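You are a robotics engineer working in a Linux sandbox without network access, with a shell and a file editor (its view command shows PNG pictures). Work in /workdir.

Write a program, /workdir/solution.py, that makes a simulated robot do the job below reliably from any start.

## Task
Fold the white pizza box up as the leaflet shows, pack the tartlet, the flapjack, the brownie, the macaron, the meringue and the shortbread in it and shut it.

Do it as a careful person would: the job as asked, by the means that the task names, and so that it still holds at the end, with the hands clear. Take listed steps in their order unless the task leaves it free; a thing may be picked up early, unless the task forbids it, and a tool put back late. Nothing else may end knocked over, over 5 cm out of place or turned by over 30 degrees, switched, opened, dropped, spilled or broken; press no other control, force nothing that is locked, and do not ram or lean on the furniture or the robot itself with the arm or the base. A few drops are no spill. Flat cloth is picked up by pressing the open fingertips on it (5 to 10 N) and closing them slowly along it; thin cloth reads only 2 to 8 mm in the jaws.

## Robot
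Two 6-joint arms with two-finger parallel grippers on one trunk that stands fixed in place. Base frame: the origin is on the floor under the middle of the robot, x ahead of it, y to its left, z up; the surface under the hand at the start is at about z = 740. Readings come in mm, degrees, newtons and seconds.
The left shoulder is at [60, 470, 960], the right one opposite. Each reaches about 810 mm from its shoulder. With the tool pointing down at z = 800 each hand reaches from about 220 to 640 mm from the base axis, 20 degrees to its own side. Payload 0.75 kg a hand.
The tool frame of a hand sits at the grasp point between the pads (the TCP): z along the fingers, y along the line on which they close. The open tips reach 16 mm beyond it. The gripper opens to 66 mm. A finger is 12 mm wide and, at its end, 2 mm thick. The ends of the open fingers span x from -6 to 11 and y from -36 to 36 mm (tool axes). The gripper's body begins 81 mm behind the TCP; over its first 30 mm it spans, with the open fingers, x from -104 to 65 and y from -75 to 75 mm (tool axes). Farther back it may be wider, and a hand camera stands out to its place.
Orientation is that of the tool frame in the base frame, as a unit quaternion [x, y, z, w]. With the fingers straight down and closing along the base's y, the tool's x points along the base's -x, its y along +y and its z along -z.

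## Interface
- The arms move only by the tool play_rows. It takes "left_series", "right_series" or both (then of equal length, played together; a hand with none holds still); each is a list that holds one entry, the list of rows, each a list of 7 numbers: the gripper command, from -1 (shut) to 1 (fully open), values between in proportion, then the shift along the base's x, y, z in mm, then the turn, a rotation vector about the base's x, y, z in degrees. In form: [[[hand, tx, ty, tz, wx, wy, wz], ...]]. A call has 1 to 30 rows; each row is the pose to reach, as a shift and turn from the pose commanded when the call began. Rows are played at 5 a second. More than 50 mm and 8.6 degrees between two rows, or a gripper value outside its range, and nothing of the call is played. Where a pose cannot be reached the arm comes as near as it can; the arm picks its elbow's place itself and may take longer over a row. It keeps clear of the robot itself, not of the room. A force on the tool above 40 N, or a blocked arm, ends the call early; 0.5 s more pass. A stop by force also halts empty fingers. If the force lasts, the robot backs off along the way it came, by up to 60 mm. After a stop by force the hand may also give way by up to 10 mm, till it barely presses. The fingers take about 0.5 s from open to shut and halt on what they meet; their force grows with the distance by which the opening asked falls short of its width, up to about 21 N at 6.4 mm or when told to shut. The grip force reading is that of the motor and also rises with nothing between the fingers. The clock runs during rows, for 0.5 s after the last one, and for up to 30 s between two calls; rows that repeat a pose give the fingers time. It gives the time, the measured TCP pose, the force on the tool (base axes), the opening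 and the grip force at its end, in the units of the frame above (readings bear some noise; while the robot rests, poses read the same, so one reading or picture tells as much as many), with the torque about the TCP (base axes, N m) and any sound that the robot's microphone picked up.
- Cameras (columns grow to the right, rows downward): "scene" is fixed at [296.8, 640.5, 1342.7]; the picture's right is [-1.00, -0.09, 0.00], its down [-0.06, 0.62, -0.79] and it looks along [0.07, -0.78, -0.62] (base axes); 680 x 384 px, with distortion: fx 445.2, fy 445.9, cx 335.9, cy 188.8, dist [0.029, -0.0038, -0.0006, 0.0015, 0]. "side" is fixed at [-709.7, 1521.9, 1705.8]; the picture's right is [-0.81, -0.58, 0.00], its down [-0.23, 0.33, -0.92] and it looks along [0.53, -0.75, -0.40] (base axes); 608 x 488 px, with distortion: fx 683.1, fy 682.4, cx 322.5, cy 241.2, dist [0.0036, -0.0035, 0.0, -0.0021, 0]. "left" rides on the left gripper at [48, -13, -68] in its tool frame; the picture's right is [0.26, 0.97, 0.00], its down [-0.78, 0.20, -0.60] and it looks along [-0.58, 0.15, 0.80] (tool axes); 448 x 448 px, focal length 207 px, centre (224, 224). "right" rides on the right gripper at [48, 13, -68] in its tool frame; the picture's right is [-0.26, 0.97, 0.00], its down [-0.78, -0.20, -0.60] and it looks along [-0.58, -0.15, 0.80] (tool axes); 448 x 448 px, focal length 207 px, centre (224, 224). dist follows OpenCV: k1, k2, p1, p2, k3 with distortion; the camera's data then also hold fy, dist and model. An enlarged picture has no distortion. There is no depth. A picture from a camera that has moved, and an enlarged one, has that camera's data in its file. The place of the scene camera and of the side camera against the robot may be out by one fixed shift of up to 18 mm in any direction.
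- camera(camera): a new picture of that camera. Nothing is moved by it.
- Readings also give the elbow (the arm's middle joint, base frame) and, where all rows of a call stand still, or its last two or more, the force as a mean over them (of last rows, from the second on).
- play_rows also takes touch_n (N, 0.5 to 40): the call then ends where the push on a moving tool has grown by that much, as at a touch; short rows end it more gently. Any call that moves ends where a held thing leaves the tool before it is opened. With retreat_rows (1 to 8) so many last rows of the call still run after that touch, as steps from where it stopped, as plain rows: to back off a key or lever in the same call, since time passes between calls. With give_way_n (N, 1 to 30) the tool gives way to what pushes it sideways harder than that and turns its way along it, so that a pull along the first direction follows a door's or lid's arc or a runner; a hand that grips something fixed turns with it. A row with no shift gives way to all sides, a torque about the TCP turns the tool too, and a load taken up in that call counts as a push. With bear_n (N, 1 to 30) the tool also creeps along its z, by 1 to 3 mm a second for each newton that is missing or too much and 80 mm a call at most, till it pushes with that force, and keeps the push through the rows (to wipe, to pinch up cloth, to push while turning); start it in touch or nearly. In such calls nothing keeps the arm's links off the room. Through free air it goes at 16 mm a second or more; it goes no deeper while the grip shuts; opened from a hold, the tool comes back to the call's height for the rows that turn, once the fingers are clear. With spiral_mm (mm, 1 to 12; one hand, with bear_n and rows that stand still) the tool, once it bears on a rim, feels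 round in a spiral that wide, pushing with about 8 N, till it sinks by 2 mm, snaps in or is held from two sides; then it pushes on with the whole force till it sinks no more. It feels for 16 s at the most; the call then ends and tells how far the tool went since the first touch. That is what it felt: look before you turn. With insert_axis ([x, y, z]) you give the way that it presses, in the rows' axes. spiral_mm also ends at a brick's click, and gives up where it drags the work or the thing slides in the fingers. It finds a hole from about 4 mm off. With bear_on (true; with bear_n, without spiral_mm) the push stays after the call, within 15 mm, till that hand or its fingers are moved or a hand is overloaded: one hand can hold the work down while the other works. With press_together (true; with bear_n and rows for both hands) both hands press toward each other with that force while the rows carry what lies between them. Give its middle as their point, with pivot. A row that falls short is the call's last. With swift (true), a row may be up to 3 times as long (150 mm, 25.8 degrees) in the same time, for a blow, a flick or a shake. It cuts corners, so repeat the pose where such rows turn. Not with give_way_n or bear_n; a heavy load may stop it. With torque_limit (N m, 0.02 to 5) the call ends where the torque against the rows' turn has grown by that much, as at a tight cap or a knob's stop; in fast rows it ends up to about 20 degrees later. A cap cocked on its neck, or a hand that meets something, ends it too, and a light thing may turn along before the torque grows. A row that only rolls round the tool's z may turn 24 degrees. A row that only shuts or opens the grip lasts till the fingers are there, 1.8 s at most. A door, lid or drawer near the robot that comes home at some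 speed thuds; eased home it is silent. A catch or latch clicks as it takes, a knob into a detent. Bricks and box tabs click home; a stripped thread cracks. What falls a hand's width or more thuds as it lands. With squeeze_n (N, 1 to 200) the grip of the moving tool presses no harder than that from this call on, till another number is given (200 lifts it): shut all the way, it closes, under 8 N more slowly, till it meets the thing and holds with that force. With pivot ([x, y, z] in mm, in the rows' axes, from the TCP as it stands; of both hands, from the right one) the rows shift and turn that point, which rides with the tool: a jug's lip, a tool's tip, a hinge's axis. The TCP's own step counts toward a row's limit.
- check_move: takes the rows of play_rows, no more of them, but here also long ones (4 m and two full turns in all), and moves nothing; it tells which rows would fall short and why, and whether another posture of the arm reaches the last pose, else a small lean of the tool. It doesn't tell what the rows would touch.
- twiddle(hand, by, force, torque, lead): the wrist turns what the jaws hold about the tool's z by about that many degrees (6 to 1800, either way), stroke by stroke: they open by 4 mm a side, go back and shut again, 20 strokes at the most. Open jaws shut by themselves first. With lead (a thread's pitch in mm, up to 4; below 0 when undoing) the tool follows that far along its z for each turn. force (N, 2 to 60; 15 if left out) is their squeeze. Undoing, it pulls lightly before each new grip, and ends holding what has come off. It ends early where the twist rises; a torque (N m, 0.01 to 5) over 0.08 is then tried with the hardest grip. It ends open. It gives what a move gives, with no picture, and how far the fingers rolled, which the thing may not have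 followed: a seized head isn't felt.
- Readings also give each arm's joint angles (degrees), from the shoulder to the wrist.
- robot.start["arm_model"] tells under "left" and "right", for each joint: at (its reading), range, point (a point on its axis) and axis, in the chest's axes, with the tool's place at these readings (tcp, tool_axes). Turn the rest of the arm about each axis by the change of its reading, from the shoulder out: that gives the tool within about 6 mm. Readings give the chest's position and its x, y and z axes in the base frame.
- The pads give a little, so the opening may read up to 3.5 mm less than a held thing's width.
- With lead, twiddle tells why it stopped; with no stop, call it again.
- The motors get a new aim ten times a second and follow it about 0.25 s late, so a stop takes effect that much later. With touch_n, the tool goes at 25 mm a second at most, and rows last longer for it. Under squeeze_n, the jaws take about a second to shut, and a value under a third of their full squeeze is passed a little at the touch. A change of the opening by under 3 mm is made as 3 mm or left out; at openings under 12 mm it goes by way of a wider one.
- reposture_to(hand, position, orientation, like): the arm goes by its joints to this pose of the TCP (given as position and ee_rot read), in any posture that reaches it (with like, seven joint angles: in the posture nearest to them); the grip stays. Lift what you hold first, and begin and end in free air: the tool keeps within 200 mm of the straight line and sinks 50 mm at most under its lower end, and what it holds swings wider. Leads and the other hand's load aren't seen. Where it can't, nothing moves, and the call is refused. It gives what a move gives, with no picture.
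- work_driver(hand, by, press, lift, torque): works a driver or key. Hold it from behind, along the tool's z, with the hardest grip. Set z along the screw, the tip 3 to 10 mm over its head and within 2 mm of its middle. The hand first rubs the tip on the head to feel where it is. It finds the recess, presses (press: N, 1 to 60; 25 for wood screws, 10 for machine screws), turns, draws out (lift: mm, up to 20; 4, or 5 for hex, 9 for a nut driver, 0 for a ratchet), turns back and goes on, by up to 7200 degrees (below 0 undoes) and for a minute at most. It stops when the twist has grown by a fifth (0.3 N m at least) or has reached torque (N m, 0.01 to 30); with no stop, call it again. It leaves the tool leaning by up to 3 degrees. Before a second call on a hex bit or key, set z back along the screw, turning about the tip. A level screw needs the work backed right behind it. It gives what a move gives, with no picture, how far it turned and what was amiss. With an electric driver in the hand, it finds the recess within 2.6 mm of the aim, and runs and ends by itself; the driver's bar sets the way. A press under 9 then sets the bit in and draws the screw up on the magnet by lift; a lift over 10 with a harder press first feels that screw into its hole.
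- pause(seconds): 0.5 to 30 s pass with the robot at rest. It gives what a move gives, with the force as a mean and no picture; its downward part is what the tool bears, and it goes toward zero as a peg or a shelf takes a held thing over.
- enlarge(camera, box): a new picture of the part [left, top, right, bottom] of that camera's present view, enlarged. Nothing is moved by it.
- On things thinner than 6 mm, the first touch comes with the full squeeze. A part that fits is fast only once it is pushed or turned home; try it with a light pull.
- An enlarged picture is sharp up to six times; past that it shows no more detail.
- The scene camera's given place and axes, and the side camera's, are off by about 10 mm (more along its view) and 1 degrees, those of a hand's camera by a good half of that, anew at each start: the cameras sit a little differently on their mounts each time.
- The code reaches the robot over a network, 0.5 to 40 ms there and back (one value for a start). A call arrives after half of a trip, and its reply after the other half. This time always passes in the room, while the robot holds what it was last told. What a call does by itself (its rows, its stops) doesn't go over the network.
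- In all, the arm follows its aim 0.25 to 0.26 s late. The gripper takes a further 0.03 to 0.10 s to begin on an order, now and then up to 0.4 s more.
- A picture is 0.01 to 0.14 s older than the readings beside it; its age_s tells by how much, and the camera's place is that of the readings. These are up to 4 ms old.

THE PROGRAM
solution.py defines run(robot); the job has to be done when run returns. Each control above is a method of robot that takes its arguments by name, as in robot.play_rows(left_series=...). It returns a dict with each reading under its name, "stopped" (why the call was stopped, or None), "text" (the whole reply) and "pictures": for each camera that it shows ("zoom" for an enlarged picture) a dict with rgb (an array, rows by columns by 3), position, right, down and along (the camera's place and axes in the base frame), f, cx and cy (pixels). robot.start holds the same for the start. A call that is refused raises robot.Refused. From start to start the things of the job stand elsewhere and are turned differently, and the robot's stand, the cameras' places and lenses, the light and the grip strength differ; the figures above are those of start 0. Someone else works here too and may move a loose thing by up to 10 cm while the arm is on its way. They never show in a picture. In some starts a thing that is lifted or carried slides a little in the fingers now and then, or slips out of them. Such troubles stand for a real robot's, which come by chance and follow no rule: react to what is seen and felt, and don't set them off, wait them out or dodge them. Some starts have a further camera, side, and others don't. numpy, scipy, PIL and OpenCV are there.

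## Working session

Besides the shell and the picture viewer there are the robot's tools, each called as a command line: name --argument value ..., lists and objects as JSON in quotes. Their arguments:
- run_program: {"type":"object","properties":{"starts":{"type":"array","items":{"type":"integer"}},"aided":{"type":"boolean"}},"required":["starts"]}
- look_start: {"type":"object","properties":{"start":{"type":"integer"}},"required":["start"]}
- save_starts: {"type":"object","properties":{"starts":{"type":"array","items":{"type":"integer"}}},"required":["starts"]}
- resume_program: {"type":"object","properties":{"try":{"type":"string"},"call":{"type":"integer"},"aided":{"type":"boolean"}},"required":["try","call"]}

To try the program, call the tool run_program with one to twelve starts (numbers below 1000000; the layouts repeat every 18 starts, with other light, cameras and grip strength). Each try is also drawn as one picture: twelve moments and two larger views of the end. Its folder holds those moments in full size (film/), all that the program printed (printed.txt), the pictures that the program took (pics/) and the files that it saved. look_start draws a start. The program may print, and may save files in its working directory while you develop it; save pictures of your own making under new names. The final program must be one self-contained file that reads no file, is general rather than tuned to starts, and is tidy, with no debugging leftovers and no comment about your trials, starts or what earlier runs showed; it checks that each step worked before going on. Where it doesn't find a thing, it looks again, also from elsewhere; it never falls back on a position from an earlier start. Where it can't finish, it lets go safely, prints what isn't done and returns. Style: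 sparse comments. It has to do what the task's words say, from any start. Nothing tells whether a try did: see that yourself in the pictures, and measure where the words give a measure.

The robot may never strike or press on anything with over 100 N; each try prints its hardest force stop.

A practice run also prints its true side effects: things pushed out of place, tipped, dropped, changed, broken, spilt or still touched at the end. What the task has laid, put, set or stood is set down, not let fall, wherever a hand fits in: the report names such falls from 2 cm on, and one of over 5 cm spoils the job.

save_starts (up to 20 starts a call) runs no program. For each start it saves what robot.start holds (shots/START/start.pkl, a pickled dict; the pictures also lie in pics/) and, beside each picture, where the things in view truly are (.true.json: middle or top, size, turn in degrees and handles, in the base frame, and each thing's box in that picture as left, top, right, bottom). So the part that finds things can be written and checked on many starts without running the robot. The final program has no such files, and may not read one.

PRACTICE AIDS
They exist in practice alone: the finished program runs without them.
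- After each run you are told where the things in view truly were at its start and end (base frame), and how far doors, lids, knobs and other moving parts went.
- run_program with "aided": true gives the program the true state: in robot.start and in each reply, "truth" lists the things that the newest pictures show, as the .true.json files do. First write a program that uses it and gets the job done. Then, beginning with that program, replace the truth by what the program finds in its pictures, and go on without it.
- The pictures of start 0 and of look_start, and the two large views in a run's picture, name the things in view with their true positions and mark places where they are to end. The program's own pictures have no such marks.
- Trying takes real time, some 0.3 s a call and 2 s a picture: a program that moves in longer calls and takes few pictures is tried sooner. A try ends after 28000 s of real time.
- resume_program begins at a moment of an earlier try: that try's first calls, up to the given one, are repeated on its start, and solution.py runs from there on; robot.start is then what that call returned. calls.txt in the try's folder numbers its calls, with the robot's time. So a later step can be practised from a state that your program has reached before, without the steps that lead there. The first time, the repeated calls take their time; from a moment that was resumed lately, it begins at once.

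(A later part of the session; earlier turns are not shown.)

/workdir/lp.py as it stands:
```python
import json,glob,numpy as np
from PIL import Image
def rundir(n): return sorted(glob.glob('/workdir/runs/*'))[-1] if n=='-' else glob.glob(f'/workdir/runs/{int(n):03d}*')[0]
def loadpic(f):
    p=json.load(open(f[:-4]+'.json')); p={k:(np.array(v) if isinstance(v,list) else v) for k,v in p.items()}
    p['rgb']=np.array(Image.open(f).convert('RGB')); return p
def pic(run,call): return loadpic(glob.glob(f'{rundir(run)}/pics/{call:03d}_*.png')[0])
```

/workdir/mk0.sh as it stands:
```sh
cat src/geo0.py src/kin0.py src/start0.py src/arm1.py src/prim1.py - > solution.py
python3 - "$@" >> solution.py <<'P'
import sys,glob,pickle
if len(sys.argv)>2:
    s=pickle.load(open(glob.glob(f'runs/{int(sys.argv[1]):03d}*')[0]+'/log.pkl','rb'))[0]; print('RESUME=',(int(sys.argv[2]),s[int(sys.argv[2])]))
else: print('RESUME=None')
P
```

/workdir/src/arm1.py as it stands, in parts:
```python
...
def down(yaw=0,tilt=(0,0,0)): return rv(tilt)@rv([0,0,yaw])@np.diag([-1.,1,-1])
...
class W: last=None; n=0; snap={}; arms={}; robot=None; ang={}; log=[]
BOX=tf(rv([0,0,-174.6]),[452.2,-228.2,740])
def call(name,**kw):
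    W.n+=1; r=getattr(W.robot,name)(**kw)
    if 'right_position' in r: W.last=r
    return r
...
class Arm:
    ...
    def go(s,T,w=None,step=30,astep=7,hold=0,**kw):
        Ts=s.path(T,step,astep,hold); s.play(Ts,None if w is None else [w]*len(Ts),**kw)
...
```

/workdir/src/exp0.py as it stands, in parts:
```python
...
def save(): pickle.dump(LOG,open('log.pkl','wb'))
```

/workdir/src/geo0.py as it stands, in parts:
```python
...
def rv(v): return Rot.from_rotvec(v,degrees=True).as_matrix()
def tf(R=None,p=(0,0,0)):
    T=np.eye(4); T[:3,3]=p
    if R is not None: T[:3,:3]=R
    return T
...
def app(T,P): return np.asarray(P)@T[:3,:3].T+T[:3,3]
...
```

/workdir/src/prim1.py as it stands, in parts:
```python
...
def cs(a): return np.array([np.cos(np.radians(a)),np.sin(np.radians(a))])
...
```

resume_program --try "077_start0" --call 864 --aided true

```text
start 0: the program ran to its end; ended at 1256 s after 10 calls; force stops 0; side effects: tb macaron is still touched; picture: runs/081_start0/film.png
truly, at the start (base frame, mm): white pizza box middle [452.0, -228.0, 741.0], turned -175.0 degrees; tartlet middle [434.0, 248.0, 753.0], turned -114.0 degrees; white pizza box inside top [452.0, -230.0, 743.0], turned -175.0 degrees; flapjack middle [395.0, 176.0, 753.0], turned -30.0 degrees; brownie middle [510.0, 208.0, 754.0], turned -123.0 degrees; macaron middle [471.0, 135.0, 754.0], turned -111.0 degrees; meringue middle [586.0, 167.0, 754.0], turned -25.0 degrees; shortbread middle [547.0, 95.0, 752.0], turned -32.0 degrees; white pizza box right front ear middle [315.0, -108.0, 741.0], turned to -0.0 degrees (shut 90.0, open 0.0); white pizza box right side middle [327.0, -240.0, 741.0], turned to 0.0 degrees (shut 90.0, open 0.0); white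 pizza box front wall middle [440.0, -98.0, 741.0], turned to -0.0 degrees (shut 90.0, open 0.0); small baking tray middle [490.0, 171.0, 744.0], turned -118.0 degrees; white pizza box wall top middle [437.0, -70.0, 741.0], turned to 0.0 degrees (shut 90.0, open 0.0); white pizza box inner wall middle [435.0, -44.0, 741.0], turned to 0.0 degrees (shut 90.0, open 0.0); white pizza box right back ear middle [339.0, -369.0, 741.0], turned to 0.0 degrees (shut 90.0, open 0.0); white pizza box left front ear middle [564.0, -84.0, 741.0], turned to -0.0 degrees (shut 90.0, open 0.0)
truly, at the end (base frame, mm): white pizza box middle [376.0, -53.0, 741.0], turned -179.0 degrees; tartlet middle [327.0, -79.0, 752.0], turned -147.0 degrees; white pizza box inside top [376.0, -55.0, 743.0], turned -179.0 degrees; flapjack middle [395.0, 176.0, 753.0], turned -30.0 degrees; brownie middle [388.0, -79.0, 753.0], turned -149.0 degrees; macaron middle [449.0, -78.0, 827.0], turned -127.0 degrees; meringue middle [586.0, 167.0, 754.0], turned -25.0 degrees; shortbread middle [547.0, 95.0, 752.0], turned -32.0 degrees; white pizza box left side middle [478.0, -51.0, 766.0], turned to 88.7 degrees (shut 90.0, open 0.0); white pizza box lid flap middle [381.0, -323.0, 936.0], turned to 78.2 degrees (shut 90.0, open 0.0); white pizza box left back ear middle [453.0, -157.0, 766.0], turned to 85.2 degrees (shut 90.0, open 0.0); white pizza box wall top middle [374.0, 51.0, 790.0], turned to 79.2 degrees (shut 90.0, open 0.0); white pizza box back wall middle [378.0, -179.0, 756.0], turned to 36.9 degrees (shut 90.0, open 0.0); white pizza box inner wall middle [375.0, 47.0, 767.0], turned to 99.8 degrees (shut 90.0, open 0.0); white pizza box front wall middle [374.0, 54.0, 766.0],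 turned to 89.5 degrees (shut 90.0, open 0.0); white pizza box right back ear middle [302.0, -151.0, 766.0], turned to 102.9 degrees (shut 90.0, open 0.0)
truly, parts that move: white pizza box right front ear turns from 90 (shut) to 0 (open) degrees: -0 at the start, -0 to -0 on the way, -0 at the end; white pizza box right side turns from 90 (shut) to 0 (open) degrees: 0 at the start, 0 to 88.7 on the way, 88.7 at the end; white pizza box front wall turns from 90 (shut) to 0 (open) degrees: -0 at the start, -0 to 89.5 on the way, 89.5 at the end; white pizza box wall top turns from 90 (shut) to 0 (open) degrees: 0 at the start, 0 to 79.2 on the way, 79.2 at the end; white pizza box inner wall turns from 90 (shut) to 0 (open) degrees: 0 at the start, 0 to 99.8 on the way, 99.8 at the end; white pizza box right back ear turns from 90 (shut) to 0 (open) degrees: 0 at the start, 0 to 102.9 on the way, 102.9 at the end; white pizza box left front ear turns from 90 (shut) to 0 (open) degrees: -0 at the start, -0 to -0 on the way, -0 at the end; white pizza box lid flap turns from 90 (shut) to 0 (open) degrees: 78.2 at the start, 78.2 to 78.2 on the way, 78.2 at the end
#865 l over [ -80 -167   76] e [ 1.6  0.8 -2.5] 0.4 F [ 3 -2  1] w 40.6 4.9 
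1249.0
#866 l over [ -79 -148   77] e [-0.1 -1.5 -1.7] 0.2 F [ 3 -2  1] w 40.6 5.0 
1249.8
#867 l over [ -74 -125   79] e [1.6 0.6 0.6] 0.1 F [ 3 -2  1] w 40.6 4.9 
1250.5
#868 l over [ -72 -105   79] e [1.  0.2 0.2] 0.2 F [ 3 -2  0] w 40.6 4.4 
1251.2
#869 l over [-70 -83  78] e [ 0.7  1.  -0. ] 0.2 F [ 3 -3  0] w 40.6 4.2 
1252.0
#870 l over [-69 -63  78] e [-0.9 -0.8  0. ] 0.1 F [ 3 -3  0] w 40.6 4.7 
1252.7
#871 l over [-65 -41  78] e [1.2 0.6 0.2] 0.3 F [ 3 -3  0] w 40.6 5.2 
1253.5
#872 l over [-64 -22  78] e [-0.6 -1.4  0.3] 0.4 F [ 3 -5 -1] w 40.6 4.9 
1254.2
#873 l over [-60   3  77] e [ 1.1  1.8 -0.3] 0.2 F [ 3 -4  1] w 40.6 5.1 
1255.2
#874 l over [-60  22  77] e [-1.9 -0.3 -0.4] 0.0 F [ 4 -5  1] w 40.6 5.0 
1256.0
time: 1256.0
left_position: [446.2, -65.3, 834.6]
left_ee_rot: [0.473, 0.865, -0.081, 0.147]
left_ft None
```

```bash
cd /workdir; sh mk0.sh 77 864 <<'E'
def main(R,L):
    p=np.array([471,135,747.]); q=app(BOX,[-58,22,5.8]); t=21
    G=lambda v,a,z=0,t=t:tf(rv([0,0,a])@rv([0,-t,0])@down(0),v+[0,0,z+5*cs(t)[1]])@tf(None,[0,0,-16])
    call('camera',camera='left'); L.go(G(q,-55,70),tag='over'); print(W.last['time'])
    print(W.last['text'][:100],W.last['stopped'])
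E
```

```text
(no output)
```

resume_program --try "077_start0" --call 864 --aided true

```text
start 0: the program ran to its end; ended at 1250 s after 2 calls; force stops 0; side effects: tb macaron is still touched; picture: runs/082_start0/film.png
truly, at the start (base frame, mm): white pizza box middle [452.0, -228.0, 741.0], turned -175.0 degrees; tartlet middle [434.0, 248.0, 753.0], turned -114.0 degrees; white pizza box inside top [452.0, -230.0, 743.0], turned -175.0 degrees; flapjack middle [395.0, 176.0, 753.0], turned -30.0 degrees; brownie middle [510.0, 208.0, 754.0], turned -123.0 degrees; macaron middle [471.0, 135.0, 754.0], turned -111.0 degrees; meringue middle [586.0, 167.0, 754.0], turned -25.0 degrees; shortbread middle [547.0, 95.0, 752.0], turned -32.0 degrees; white pizza box right front ear middle [315.0, -108.0, 741.0], turned to -0.0 degrees (shut 90.0, open 0.0); white pizza box right side middle [327.0, -240.0, 741.0], turned to 0.0 degrees (shut 90.0, open 0.0); white pizza box front wall middle [440.0, -98.0, 741.0], turned to -0.0 degrees (shut 90.0, open 0.0); small baking tray middle [490.0, 171.0, 744.0], turned -118.0 degrees; white pizza box wall top middle [437.0, -70.0, 741.0], turned to 0.0 degrees (shut 90.0, open 0.0); white pizza box inner wall middle [435.0, -44.0, 741.0], turned to 0.0 degrees (shut 90.0, open 0.0); white pizza box right back ear middle [339.0, -369.0, 741.0], turned to 0.0 degrees (shut 90.0, open 0.0); white pizza box left front ear middle [564.0, -84.0, 741.0], turned to -0.0 degrees (shut 90.0, open 0.0)
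truly, at the end (base frame, mm): white pizza box middle [376.0, -53.0, 741.0], turned -179.0 degrees; tartlet middle [327.0, -79.0, 752.0], turned -147.0 degrees; white pizza box inside top [376.0, -55.0, 743.0], turned -179.0 degrees; flapjack middle [395.0, 176.0, 753.0], turned -30.0 degrees; brownie middle [388.0, -79.0, 753.0], turned -149.0 degrees; macaron middle [444.0, -80.0, 824.0], turned -128.0 degrees; meringue middle [586.0, 167.0, 754.0], turned -25.0 degrees; shortbread middle [547.0, 95.0, 752.0], turned -32.0 degrees; white pizza box left side middle [478.0, -51.0, 766.0], turned to 88.7 degrees (shut 90.0, open 0.0); white pizza box lid flap middle [381.0, -323.0, 936.0], turned to 78.2 degrees (shut 90.0, open 0.0); white pizza box left back ear middle [453.0, -157.0, 766.0], turned to 85.2 degrees (shut 90.0, open 0.0); white pizza box wall top middle [374.0, 51.0, 790.0], turned to 79.2 degrees (shut 90.0, open 0.0); white pizza box back wall middle [378.0, -179.0, 756.0], turned to 36.9 degrees (shut 90.0, open 0.0); white pizza box inner wall middle [375.0, 47.0, 767.0], turned to 99.8 degrees (shut 90.0, open 0.0); white pizza box front wall middle [374.0, 54.0, 766.0], turned to 89.5 degrees (shut 90.0, open 0.0); white pizza box right back ear middle [302.0, -151.0, 766.0], turned to 102.9 degrees (shut 90.0, open 0.0)
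truly, parts that move: white pizza box right front ear turns from 90 (shut) to 0 (open) degrees: -0 at the start, -0 to -0 on the way, -0 at the end; white pizza box right side turns from 90 (shut) to 0 (open) degrees: 0 at the start, 0 to 0 on the way, 0 at the end; white pizza box front wall turns from 90 (shut) to 0 (open) degrees: -0 at the start, -0 to 89.5 on the way, 89.5 at the end; white pizza box wall top turns from 90 (shut) to 0 (open) degrees: 0 at the start, 0 to 79.2 on the way, 79.2 at the end; white pizza box inner wall turns from 90 (shut) to 0 (open) degrees: 0 at the start, 0 to 99.8 on the way, 99.8 at the end; white pizza box right back ear turns from 90 (shut) to 0 (open) degrees: 0 at the start, 0 to 102.9 on the way, 102.9 at the end; white pizza box left front ear turns from 90 (shut) to 0 (open) degrees: -0 at the start, -0 to -0 on the way, -0 at the end; white pizza box lid flap turns from 90 (shut) to 0 (open) degrees: 78.2 at the start, 78.2 to 78.2 on the way, 78.2 at the end
#866 l over [-55  24  75] e [ 3.1  1.5 -2.8] 0.6 F [ 4 -5  0] w 40.6 4.4 
1250.5
time: 1250.5
left_position: [441.3, -67.2, 832.3]
left_ee_rot: [0.477, 0.863, -0.08, 0.145]
left_ft_ None
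```

```bash
cd /workdir; wc -l an*.py; cat an5.py; cat an6.py | head -70; ls runs | head -30 | tr '\n' ' '
```

```text
   17 an1.py
   14 an10.py
   23 an2.py
   22 an3.py
   13 an4.py
   11 an5.py
   19 an6.py
   29 an7.py
   25 an8.py
   32 an9.py
  205 total
exec(open('src/geo0.py').read()); exec(open('src/kin0.py').read())
import pickle,sys
from lp import rundir
np.set_printoptions(suppress=True,linewidth=200,precision=2)
S=pickle.load(open('shots/0/start.pkl','rb')); L=pickle.load(open(rundir(sys.argv[1])+'/log.pkl','rb'))
n='right'; K=Kin(S,n); prev=None
for l in L[:37]:
    r=l['reply']; q=K.ik(tf(Rot.from_quat(r[n+'_ee_rot']).as_matrix(),r[n+'_position']),np.array(r[n+'_joint angles'])[JI])[0]; q=np.array(r[n+'_joint angles'])[JI]; qc=l['qt']+l['bias']
    T,J=K.jac(q); tau=J[:3].T@np.array(r[n+'_ft_force'])*180/np.pi/1000+J[3:].T@np.array(r[n+'_torque'])
    if prev is not None: print(' '.join(f'{a:5.2f}/{b:4.1f}' for a,b in zip(qc-q,q-prev)),tau)
    prev=q
import pickle,glob,sys
exec(open('src/geo0.py').read()); exec(open('src/kin0.py').read()); exec(open('src/start0.py').read())
np.set_printoptions(suppress=True,linewidth=200,precision=2)
K=Kin(START0,'right'); D=[]
for r in sorted(glob.glob('runs/0[12]*/log.pkl')):
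    try: snap=pickle.load(open(r,'rb'))[0]
    except Exception as e: continue
    for n,s in snap.items():
        if not isinstance(s,bytes): continue
        s=pickle.loads(s); a=s[-2]['right']; l=s[-1]
        if l['stopped'] or 'loaded' not in a: continue
        T=tf(Rot.from_quat(l['right_ee_rot']).as_matrix(),l['right_position']); q=K.ik(T,np.array(l['right_joint angles'])[JI])[0]
        J=K.jac(q)[1]; tau=J[:3].T@np.array(l['right_ft_force'])*180/np.pi/1000+J[3:].T@np.array(l['right_torque'])
        D.append(np.r_[a['qc']-q,tau,K.grav(q),a['loaded'],int(r[5:8]),n,a['bp'],a['bm']])
D=np.array(D); print(D.shape)
for j in range(6):
    A=np.c_[D[:,j],D[:,12+j],np.ones(len(D))]; x=np.linalg.lstsq(A,-D[:,6+j],rcond=None)[0]; e=A@x+D[:,6+j]
    print(j,x,'rms',e.std(),'max',abs(e).max(),'range',D[:,6+j].min(),D[:,6+j].max(),'g',D[:,12+j].min(),D[:,12+j].max())
for d in D[D[:,19]==24][:30]: print(int(d[20]),int(d[18]),d[:6],-d[6:12],d[21:24],d[27:30])
002_start0 003_start0 004_start5 005_start0 006_start0 007_start0 008_start0 009_start0 010_start0 011_start0 012_start0 013_start0 014_start0 015_start0 016_start0 017_start0 018_start0 019_start0 020_start0 021_start0 022_start0 023_start0 024_start0 025_start0 025_start18 025_start36 025_start54 026_start0 026_start20 027_start0 
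```

```bash
cd /workdir; cat an3.py; echo ------; cat an4.py; echo -----; cat an2.py; for r in 002_start0 003_start0 004_start5; do ls runs/$r | tr '\n' ' '; ls runs/$r/pics/*.png | wc -l; done; cat lp.py; python3 -c "
import pickle
S=pickle.load(open('shots/3/start.pkl','rb')); print(S.keys()); print({k:v for k,v in S['pictures']['right'].items() if k!='rgb'}); print(S['text'][-1500:] if 'text' in S else '')"
```

```text
exec(open('src/geo0.py').read()); exec(open('src/kin0.py').read())
import pickle,copy; from scipy.optimize import least_squares
np.set_printoptions(suppress=True,linewidth=160)
S=pickle.load(open('shots/0/start.pkl','rb')); D=pickle.load(open('fit5.pkl','rb'))
for n in ('right','left'):
  K=Kin(S,n); d=[x for x in D if x['arm']==n and x['info']['inl']>.85*x['info']['n']][4:]
  for x in d: x['q6']=np.array(x['q'])[JI]; x['g']=K.grav(x['q6']); x['F0']=K.fk(x['q6']); x['L']=np.linalg.cholesky(np.linalg.inv(x['info']['cov']/12+np.diag([.15,.15,.15,.04,.04,.04])**2)).T
  e=1e-3
  for name,pri,pb,pl in (('offs',[3]*6+[e]*12,[e]*6,[e]*3),('comp',[3]*6+[e,1,1,2,2,2]+[e]*6,[e]*6,[e]*3),('base t',[3]*6+[e]*12,[10]*3+[e]*3,[e]*3),('base 6',[3]*6+[e]*12,[10]*3+[1]*3,[e]*3),('links',[3]*6+[e]*12,[e]*6,[10]*3),('all',[3]*6+[e,1,1,2,2,2]+[e,1,1,1,1,1],[10]*3+[1]*3,[10]*3)):
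    def errs(p):
        E=[]
        for x in d:
            q=x['q6']+p[:6]+p[6:12]*x['g']+p[12:18]*np.tanh(x['g']/.03)
            F,pt,ax=K.chain(q); F=F.copy(); F[:3,3]+=p[30]*(pt[2]-pt[1])/306+p[31]*(pt[4]-pt[2])/300
            T=F@np.linalg.inv(x['F0'])@x['Tt']@tf(rv(p[21:24]),p[18:21])@np.linalg.inv(x['Tt'])@x['T0']
            T=tf(None,p[24:27]+K.pt[1])@tf(rv(p[27:30]))@tf(None,-K.pt[1])@T
            E.append(np.r_[T[:3,3]-x['T'][:3,3],Rot.from_matrix(T[:3,:3]@x['T'][:3,:3].T).as_rotvec(degrees=True)])
        return np.array(E)
    pr=np.array(pri+[6]*3+[1]*3+pb+pl)
    f=lambda p:np.r_[np.concatenate([x['L']@e for x,e in zip(d,errs(p))]),p/pr]
    o=least_squares(f,np.zeros(33),x_scale=pr); E=errs(o.x)
    print(n,name,'cost',round(o.cost,1),len(d)*6,'med',np.median(abs(E),0).round(2)); print('   ',o.x[:6].round(2),o.x[6:18].round(2) if name in('comp','all') else '','mount',o.x[18:24].round(1),'base',o.x[24:30].round(1),o.x[30:32].round(1))
------
exec(open('src/geo0.py').read()); exec(open('src/kin0.py').read())
import pickle
np.set_printoptions(suppress=True,linewidth=200,precision=2)
S=pickle.load(open('shots/0/start.pkl','rb')); L=pickle.load(open('runs/005_start0/log.pkl','rb'))
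for n in ('right','left'):
    K=Kin(S,n); prev=None
    for l in [l for l in L if l['arm']==n][4:]:
        q=np.array(l['reply'][n+'_joint angles'])[JI]; T=tf(l['R'],l['p']); qc,e=K.ik(T,q)
        if prev is not None:
            d=l['p']-prev[:3,3]; w=Rot.from_matrix(l['R']@prev[:3,:3].T).as_rotvec(degrees=True)
            qb,_=K.ik(tf(rv(-.1*w)@l['R'],l['p']-.1*d),qc)
            print(n[0],' '.join(f'{a:6.2f}{"+" if b>0 else "-"}' for a,b in zip(q-qc,qc-qb)),K.grav(q)[1:5],(qc-qb).round(1))
        prev=T
-----
exec(open('src/geo0.py').read()); exec(open('src/kin0.py').read())
import pickle; from scipy.optimize import least_squares
np.set_printoptions(suppress=True,linewidth=160)
S=pickle.load(open('shots/0/start.pkl','rb')); D=pickle.load(open('fit5.pkl','rb'))
for n in ('right','left'):
  K=Kin(S,n); d=[x for x in D if x['arm']==n and x['info']['inl']>.85*x['info']['n']][4:]
  for x in d: x['q6']=np.array(x['q'])[JI]; x['g']=K.grav(x['q6']); x['F0']=K.fk(x['q6']); x['L']=np.linalg.cholesky(np.linalg.inv(x['info']['cov']/6+np.diag([.3,.3,.3,.05,.05,.05])**2)).T
  print(n,'fk err',np.max([abs(x['F0']-x['Tt'])[:3,3] for x in d],0))
  for name,pri in (('offs',[3]*6+[1e-3]*12),('offs+comp',[3]*6+[1e-3,1,1,2,2,2]+[1e-3]*6),('offs+comp+lash',[3]*6+[1e-3,1,1,2,2,2]+[1e-3,1,1,1,1,1])):
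    def errs(p):
        E=[]
        for x in d:
            q=x['q6']+p[:6]+p[6:12]*x['g']+p[12:18]*np.tanh(x['g']/.03)
            T=K.fk(q)@np.linalg.inv(x['F0'])@x['Tt']@tf(rv(p[21:24]),p[18:21])@np.linalg.inv(x['Tt'])@x['T0']
            T=tf(rv([0,0,p[26]]),[p[24],p[25],0])@T
            E.append(np.r_[T[:3,3]-x['T'][:3,3],Rot.from_matrix(T[:3,:3]@x['T'][:3,:3].T).as_rotvec(degrees=True)])
        return np.array(E)
    pr=np.array(pri+[6]*3+[1]*3+[.5,.5,.1])
    f=lambda p:np.r_[np.concatenate([x['L']@e for x,e in zip(d,errs(p))]),p/pr]
    o=least_squares(f,np.zeros(27),loss='soft_l1'); E=errs(o.x)
    print(name,'cost',round(o.cost,1),len(d)*6,'rms',np.sqrt((E**2).mean(0)).round(2)); print(o.x[:18].round(2).reshape(3,6),o.x[18:].round(2))
  if n=='right':
    for x,e in zip(d,E): print(e.round(1),x['g'].round(2),x['F'])
calls.txt film film.png pics printed.txt solution.py 9
calls.txt film film.png pics printed.txt solution.py 12
calls.txt film film.png pics printed.txt solution.py 15
import json,glob,numpy as np
from PIL import Image
def rundir(n): return sorted(glob.glob('/workdir/runs/*'))[-1] if n=='-' else glob.glob(f'/workdir/runs/{int(n):03d}*')[0]
def loadpic(f):
    p=json.load(open(f[:-4]+'.json')); p={k:(np.array(v) if isinstance(v,list) else v) for k,v in p.items()}
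    p['rgb']=np.array(Image.open(f).convert('RGB')); return p
def pic(run,call): return loadpic(glob.glob(f'{rundir(run)}/pics/{call:03d}_*.png')[0])
dict_keys(['stopped', 'text', 'time', 'left_position', 'left_ee_rot', 'left_ft_force', 'left_torque', 'left_width', 'left_finger_force', 'left_joint angles', 'left_elbow', 'right_position', 'right_ee_rot', 'right_ft_force', 'right_torque', 'right_width', 'right_finger_force', 'right_joint angles', 'right_elbow', 'chest position', 'chest axes', 'pictures', 'arm_model'])
{'position': array([ 236.1,  -44. , 1123.7]), 'right': array([ 0.2491,  0.9683, -0.0205]), 'down': array([ 0.785 , -0.1895,  0.5897]), 'along': array([ 0.5671, -0.163 , -0.8073]), 'f': 207.3, 'cx': 224.0, 'cy': 224.0, 'age_s': 0.051}
time: 0.0
left_position: [361.3, 210.7, 1024.1]
left_ee_rot: [0.001, 1.0, 0.007, -0.008]
left_ft_force: [0.3, -0.9, 0.2]
left_torque: [0.01, 0.01, 0.0]
left_width: 66.0
left_finger_force: 0.0
left_joint angles: [40.8, 8.4, 0.0, 86.2, 0.0, 86.6, 40.6]
left_elbow: [138.1, 403.1, 1247.9]
right_position: [282.7, -56.5, 1055.7]
right_ee_rot: [-0.004, 1.0, -0.01, -0.005]
right_ft_force: [-0.1, -0.3, -1.0]
right_torque: [-0.01, -0.04, 0.0]
right_width: 66.0
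right_finger_force: 0.1
right_joint angles: [61.7, 24.3, 0.0, 56.8, 0.1, 100.2, 61.3]
right_elbow: [143.8, -314.0, 1209.1]
chest position: [-0.0, 0.1, 959.9]
chest axes: [[1.0, 0.0, 0.0], [0.0, 1.0, 0.0], [0.0, 0.0, 1.0]]
```

```bash
cd /workdir; cat an7.py; echo -----; head -20 an8.py; echo ----; head -20 an9.py; echo; cat an1.py; grep -v RESUME= runs/005_start0/solution.py | sed -n '/^def run/,$p' | head -50; ls runs/005_start0/pics/*.png | wc -l
```

```text
import pickle,glob,sys
exec(open('src/geo0.py').read()); exec(open('src/kin0.py').read()); exec(open('src/start0.py').read())
from PIL import Image,ImageDraw
K=Kin(START0,'right')
def plot(series,out,W=420,H=260,cols=3):
    M=Image.new('RGB',(W*cols,H*((len(series)+cols-1)//cols)),'white'); d=ImageDraw.Draw(M)
    for k,(name,ls) in enumerate(series):
        ox,oy=k%cols*W,k//cols*H; X=np.concatenate([l[0] for l in ls]);Y=np.concatenate([l[1] for l in ls])
        f=lambda x,y:(ox+35+(x-X.min())/(np.ptp(X)+1e-9)*(W-45),oy+H-18-(y-Y.min())/(np.ptp(Y)+1e-9)*(H-35))
        d.rectangle([f(X.min(),Y.max()),f(X.max(),Y.min())],outline='gray'); d.text((ox+40,oy+2),name,fill='black')
        if Y.min()<0<Y.max(): d.line([f(X.min(),0),f(X.max(),0)],fill='lightgray')
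        d.text((ox,oy+15),f'{Y.max():.1f}',fill='black');d.text((ox,oy+H-28),f'{Y.min():.1f}',fill='black');d.text((ox+35,oy+H-14),f'{X.min():.1f}',fill='black');d.text((ox+W-45,oy+H-14),f'{X.max():.1f}',fill='black')
        for l,c in zip(ls,['red','green','blue','orange','purple','black']*3):
            p=[f(*a) for a in zip(*l)]; d.line(p,fill=c)
            for a in p: d.ellipse([a[0]-1,a[1]-1,a[0]+1,a[1]+1],fill=c)
    M.save(out)
if __name__=='__main__':
  S=[]
  for st in (0,36):
    D=pickle.load(open(f'runs/025_start{st}/D.pkl','rb')); R=[]
    for tag,C,l in D:
        if l['stopped']: print(st,len(R),tag); break
        T=tf(Rot.from_quat(l['right_ee_rot']).as_matrix(),l['right_position']); q=K.ik(T,np.array(l['right_joint angles'])[JI])[0]; qc=K.ik(C,q)[0]
        J=K.jac(q)[1]; tau=J[:3].T@np.array(l['right_ft_force'])*180/np.pi/1000+J[3:].T@np.array(l['right_torque'])
        R.append(np.r_[C[:3,3],T[:3,3],l['right_ft_force'],qc-q,-tau])
    R=np.array(R); i=np.arange(len(R))
    S+=[('cmd-read xyz',[(i,R[:,k]-R[:,3+k]) for k in range(3)]),('force xyz',[(i,R[:,6+k]) for k in range(3)]),('read xyz',[(i,R[:,3+k]-R[0,3+k]) for k in range(3)])]
    S+=[(f'tau vs dq j{j}',[(R[:,9+j],R[:,15+j])]) for j in (0,1,2)]
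  plot(S,'v/p.png')
-----
from an7 import *
from scipy.optimize import least_squares
np.set_printoptions(suppress=True,linewidth=200,precision=2)
S=[]
for st in (0,18,36,54):
    D=pickle.load(open(f'runs/025_start{st}/D.pkl','rb')); R=[]
    for tag,C,l in D:
        if l['stopped']: break
        T=tf(Rot.from_quat(l['right_ee_rot']).as_matrix(),l['right_position']); q=K.ik(T,np.array(l['right_joint angles'])[JI])[0]; qc=K.ik(C,q)[0]
        J=K.jac(q)[1]; tau=J[:3].T@np.array(l['right_ft_force'])*180/np.pi/1000+J[3:].T@np.array(l['right_torque'])
        R.append(np.r_[q,qc-q,-tau,K.grav(q)])
    R=np.array(R)
    for j in range(6):
        q,dq,tau=R[:,j],R[:,6+j],R[:,12+j]
        def model(x):
            z=x[4]; o=[]
            for d in np.diff(q,prepend=q[0]):
                z=np.sign(d)+(z-np.sign(d))*np.exp(-abs(d)/abs(x[3])) if d else z; o.append(z)
            return x[0]+x[1]*np.array(o)+tau*x[2]
        r=least_squares(lambda x:model(x)-dq,[0,.5,.3,.1,0],bounds=([-5,0,0,.01,-1],[5,3,9,2,1]))
----
from an7 import *
from scipy.optimize import least_squares
np.set_printoptions(suppress=True,linewidth=200,precision=3)
S=[]; Z={}
for st in (0,20):
  D=pickle.load(open(f'runs/026_start{st}/D.pkl','rb'))
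  for n in ('right','left'):
    K=Kin(START0,n); path=[];meas=[];G=[];T_=[]; qc=None
    for Ts,l in D:
        T=tf(Rot.from_quat(l[n+'_ee_rot']).as_matrix(),l[n+'_position']); q0=np.array(l[n+'_joint angles'])[JI]; q=K.ik(T,q0)[0]
        if qc is None: qc=np.array(START0['arm_model'][n]['at'])[JI]
        p=[]
        for C in Ts[n]: qc=K.ik(C,qc)[0]; p.append(qc)
        path.append(np.array(p)); meas.append(q); G.append(K.grav(q)); T_.append(q-q0)
    Z[st,n]=(path,np.array(meas),np.array(G))
    print(st,n,'ik-read',np.mean(T_,0),np.std(T_,0))
pickle.dump(Z,open('Z.pkl','wb'))
def sim(x,path,G,j):
    a,c,b,bg,sg=x; out=[]; u=path[0][0,j]; z=0; ds=np.linspace(0,6,400)
    for p,g in zip(path,G[:,j]):

import sys; sys.path.insert(0,'src')
from geo0 import *; import pickle
from PIL import Image
L=pickle.load(open('runs/005_start0/log.pkl','rb')); tp=np.load('truepose.npy')[0]
B=tf(rv([0,0,np.degrees(tp[2])]),[tp[0],tp[1],740]); out=[]; ims=[]
for l in L:
    if 'pic' not in l: continue
    p=l['pic']; n=l['arm']; r=l['reply']; Tt=tf(Rot.from_quat(r[n+'_ee_rot']).as_matrix(),r[n+'_position']); T0=camT(p); M=np.linalg.inv(Tt)@T0
    if n=='right': M=tf(rv([-.34,.77,.13])@M[:3,:3],M[:3,3]+[-5,3,-5.9])
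    m=finger_mask(p,M,r[n+'_width'],8)
    T,i=fit_flat(p,T0,B,m); print(n[0],i['n'],i['inl'],round(i['rms'],2),i['x'].round(1),np.sqrt(np.diag(i['cov'])).round(1)[[0,1,2,3]],r[n+'_joint angles'])
    im=p['rgb'].copy(); im[m,0]+=40
    for u in i['uv']: cv2.circle(im,tuple(u.round().astype(int)),1,(255,0,0),-1)
    ims.append(cv2.resize(im,(300,300),interpolation=cv2.INTER_AREA)); out.append(dict(arm=n,T=T,T0=T0,Tt=Tt,q=r[n+'_joint angles'],info=i,F=r[n+'_ft_force']))
pickle.dump(out,open('fit5.pkl','wb'))
ims=ims[8:32:2]+ims[-6:]
Image.fromarray(np.vstack([np.hstack(ims[i*6:i*6+6]) for i in range(3)])).save('v/m.png')
def run(robot):
    R=Arm(robot,'right'); L=Arm(robot,'left')
    T={t['name']:t for t in robot.start['truth']}
    c=np.array(T['white pizza box']['centre']); c[2]=740
    for g in (1,0.3,-0.3,-1,1):
        R.go(g=g,hold=3); r=R.snap(); L.go(g=g,hold=3); L.snap()
    print(r.keys())
    rng=np.random.default_rng(0)
    for i in range(26):
        p=c+[rng.uniform(-90,40),rng.uniform(-200,110),rng.uniform(70,170)]
        t=rng.uniform(-25,25,3); t[2]=0
        R.go(p,down(rng.uniform(-90,90),t)); R.snap()
    R.go([300,-400,1000],down())
    for i in range(10):
        p=c+[rng.uniform(-90,30),rng.uniform(80,200),rng.uniform(90,170)]
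        t=rng.uniform(-12,12,3)+[-30,-10,0]; t[2]=0
        L.go(p,down(rng.uniform(-90,20),t)); L.snap()
    save()
50
```

```bash
cd /workdir; python3 - <<'E'
import pickle,numpy as np,cv2
from PIL import Image
L=pickle.load(open('runs/005_start0/log.pkl','rb'))
P=[l for l in L if 'pic' in l]
print([(l['arm'][0],l['reply'][l['arm']+'_width']) for l in P][:12])
ims=[l['pic']['rgb'] for l in P[:8]]
g=lambda a:(255*(a/255.)**.6).astype(np.uint8)
Image.fromarray(g(np.vstack([np.hstack(ims[0::2]),np.hstack(ims[1::2])]))).save('v/m.png')
E
```

```text
[('r', 65.9), ('l', 65.9), ('r', 42.9), ('l', 42.9), ('r', 23.0), ('l', 23.0), ('r', 0.0), ('l', 0.0), ('r', 65.9), ('l', 65.9), ('r', 65.9), ('r', 65.9)]
```

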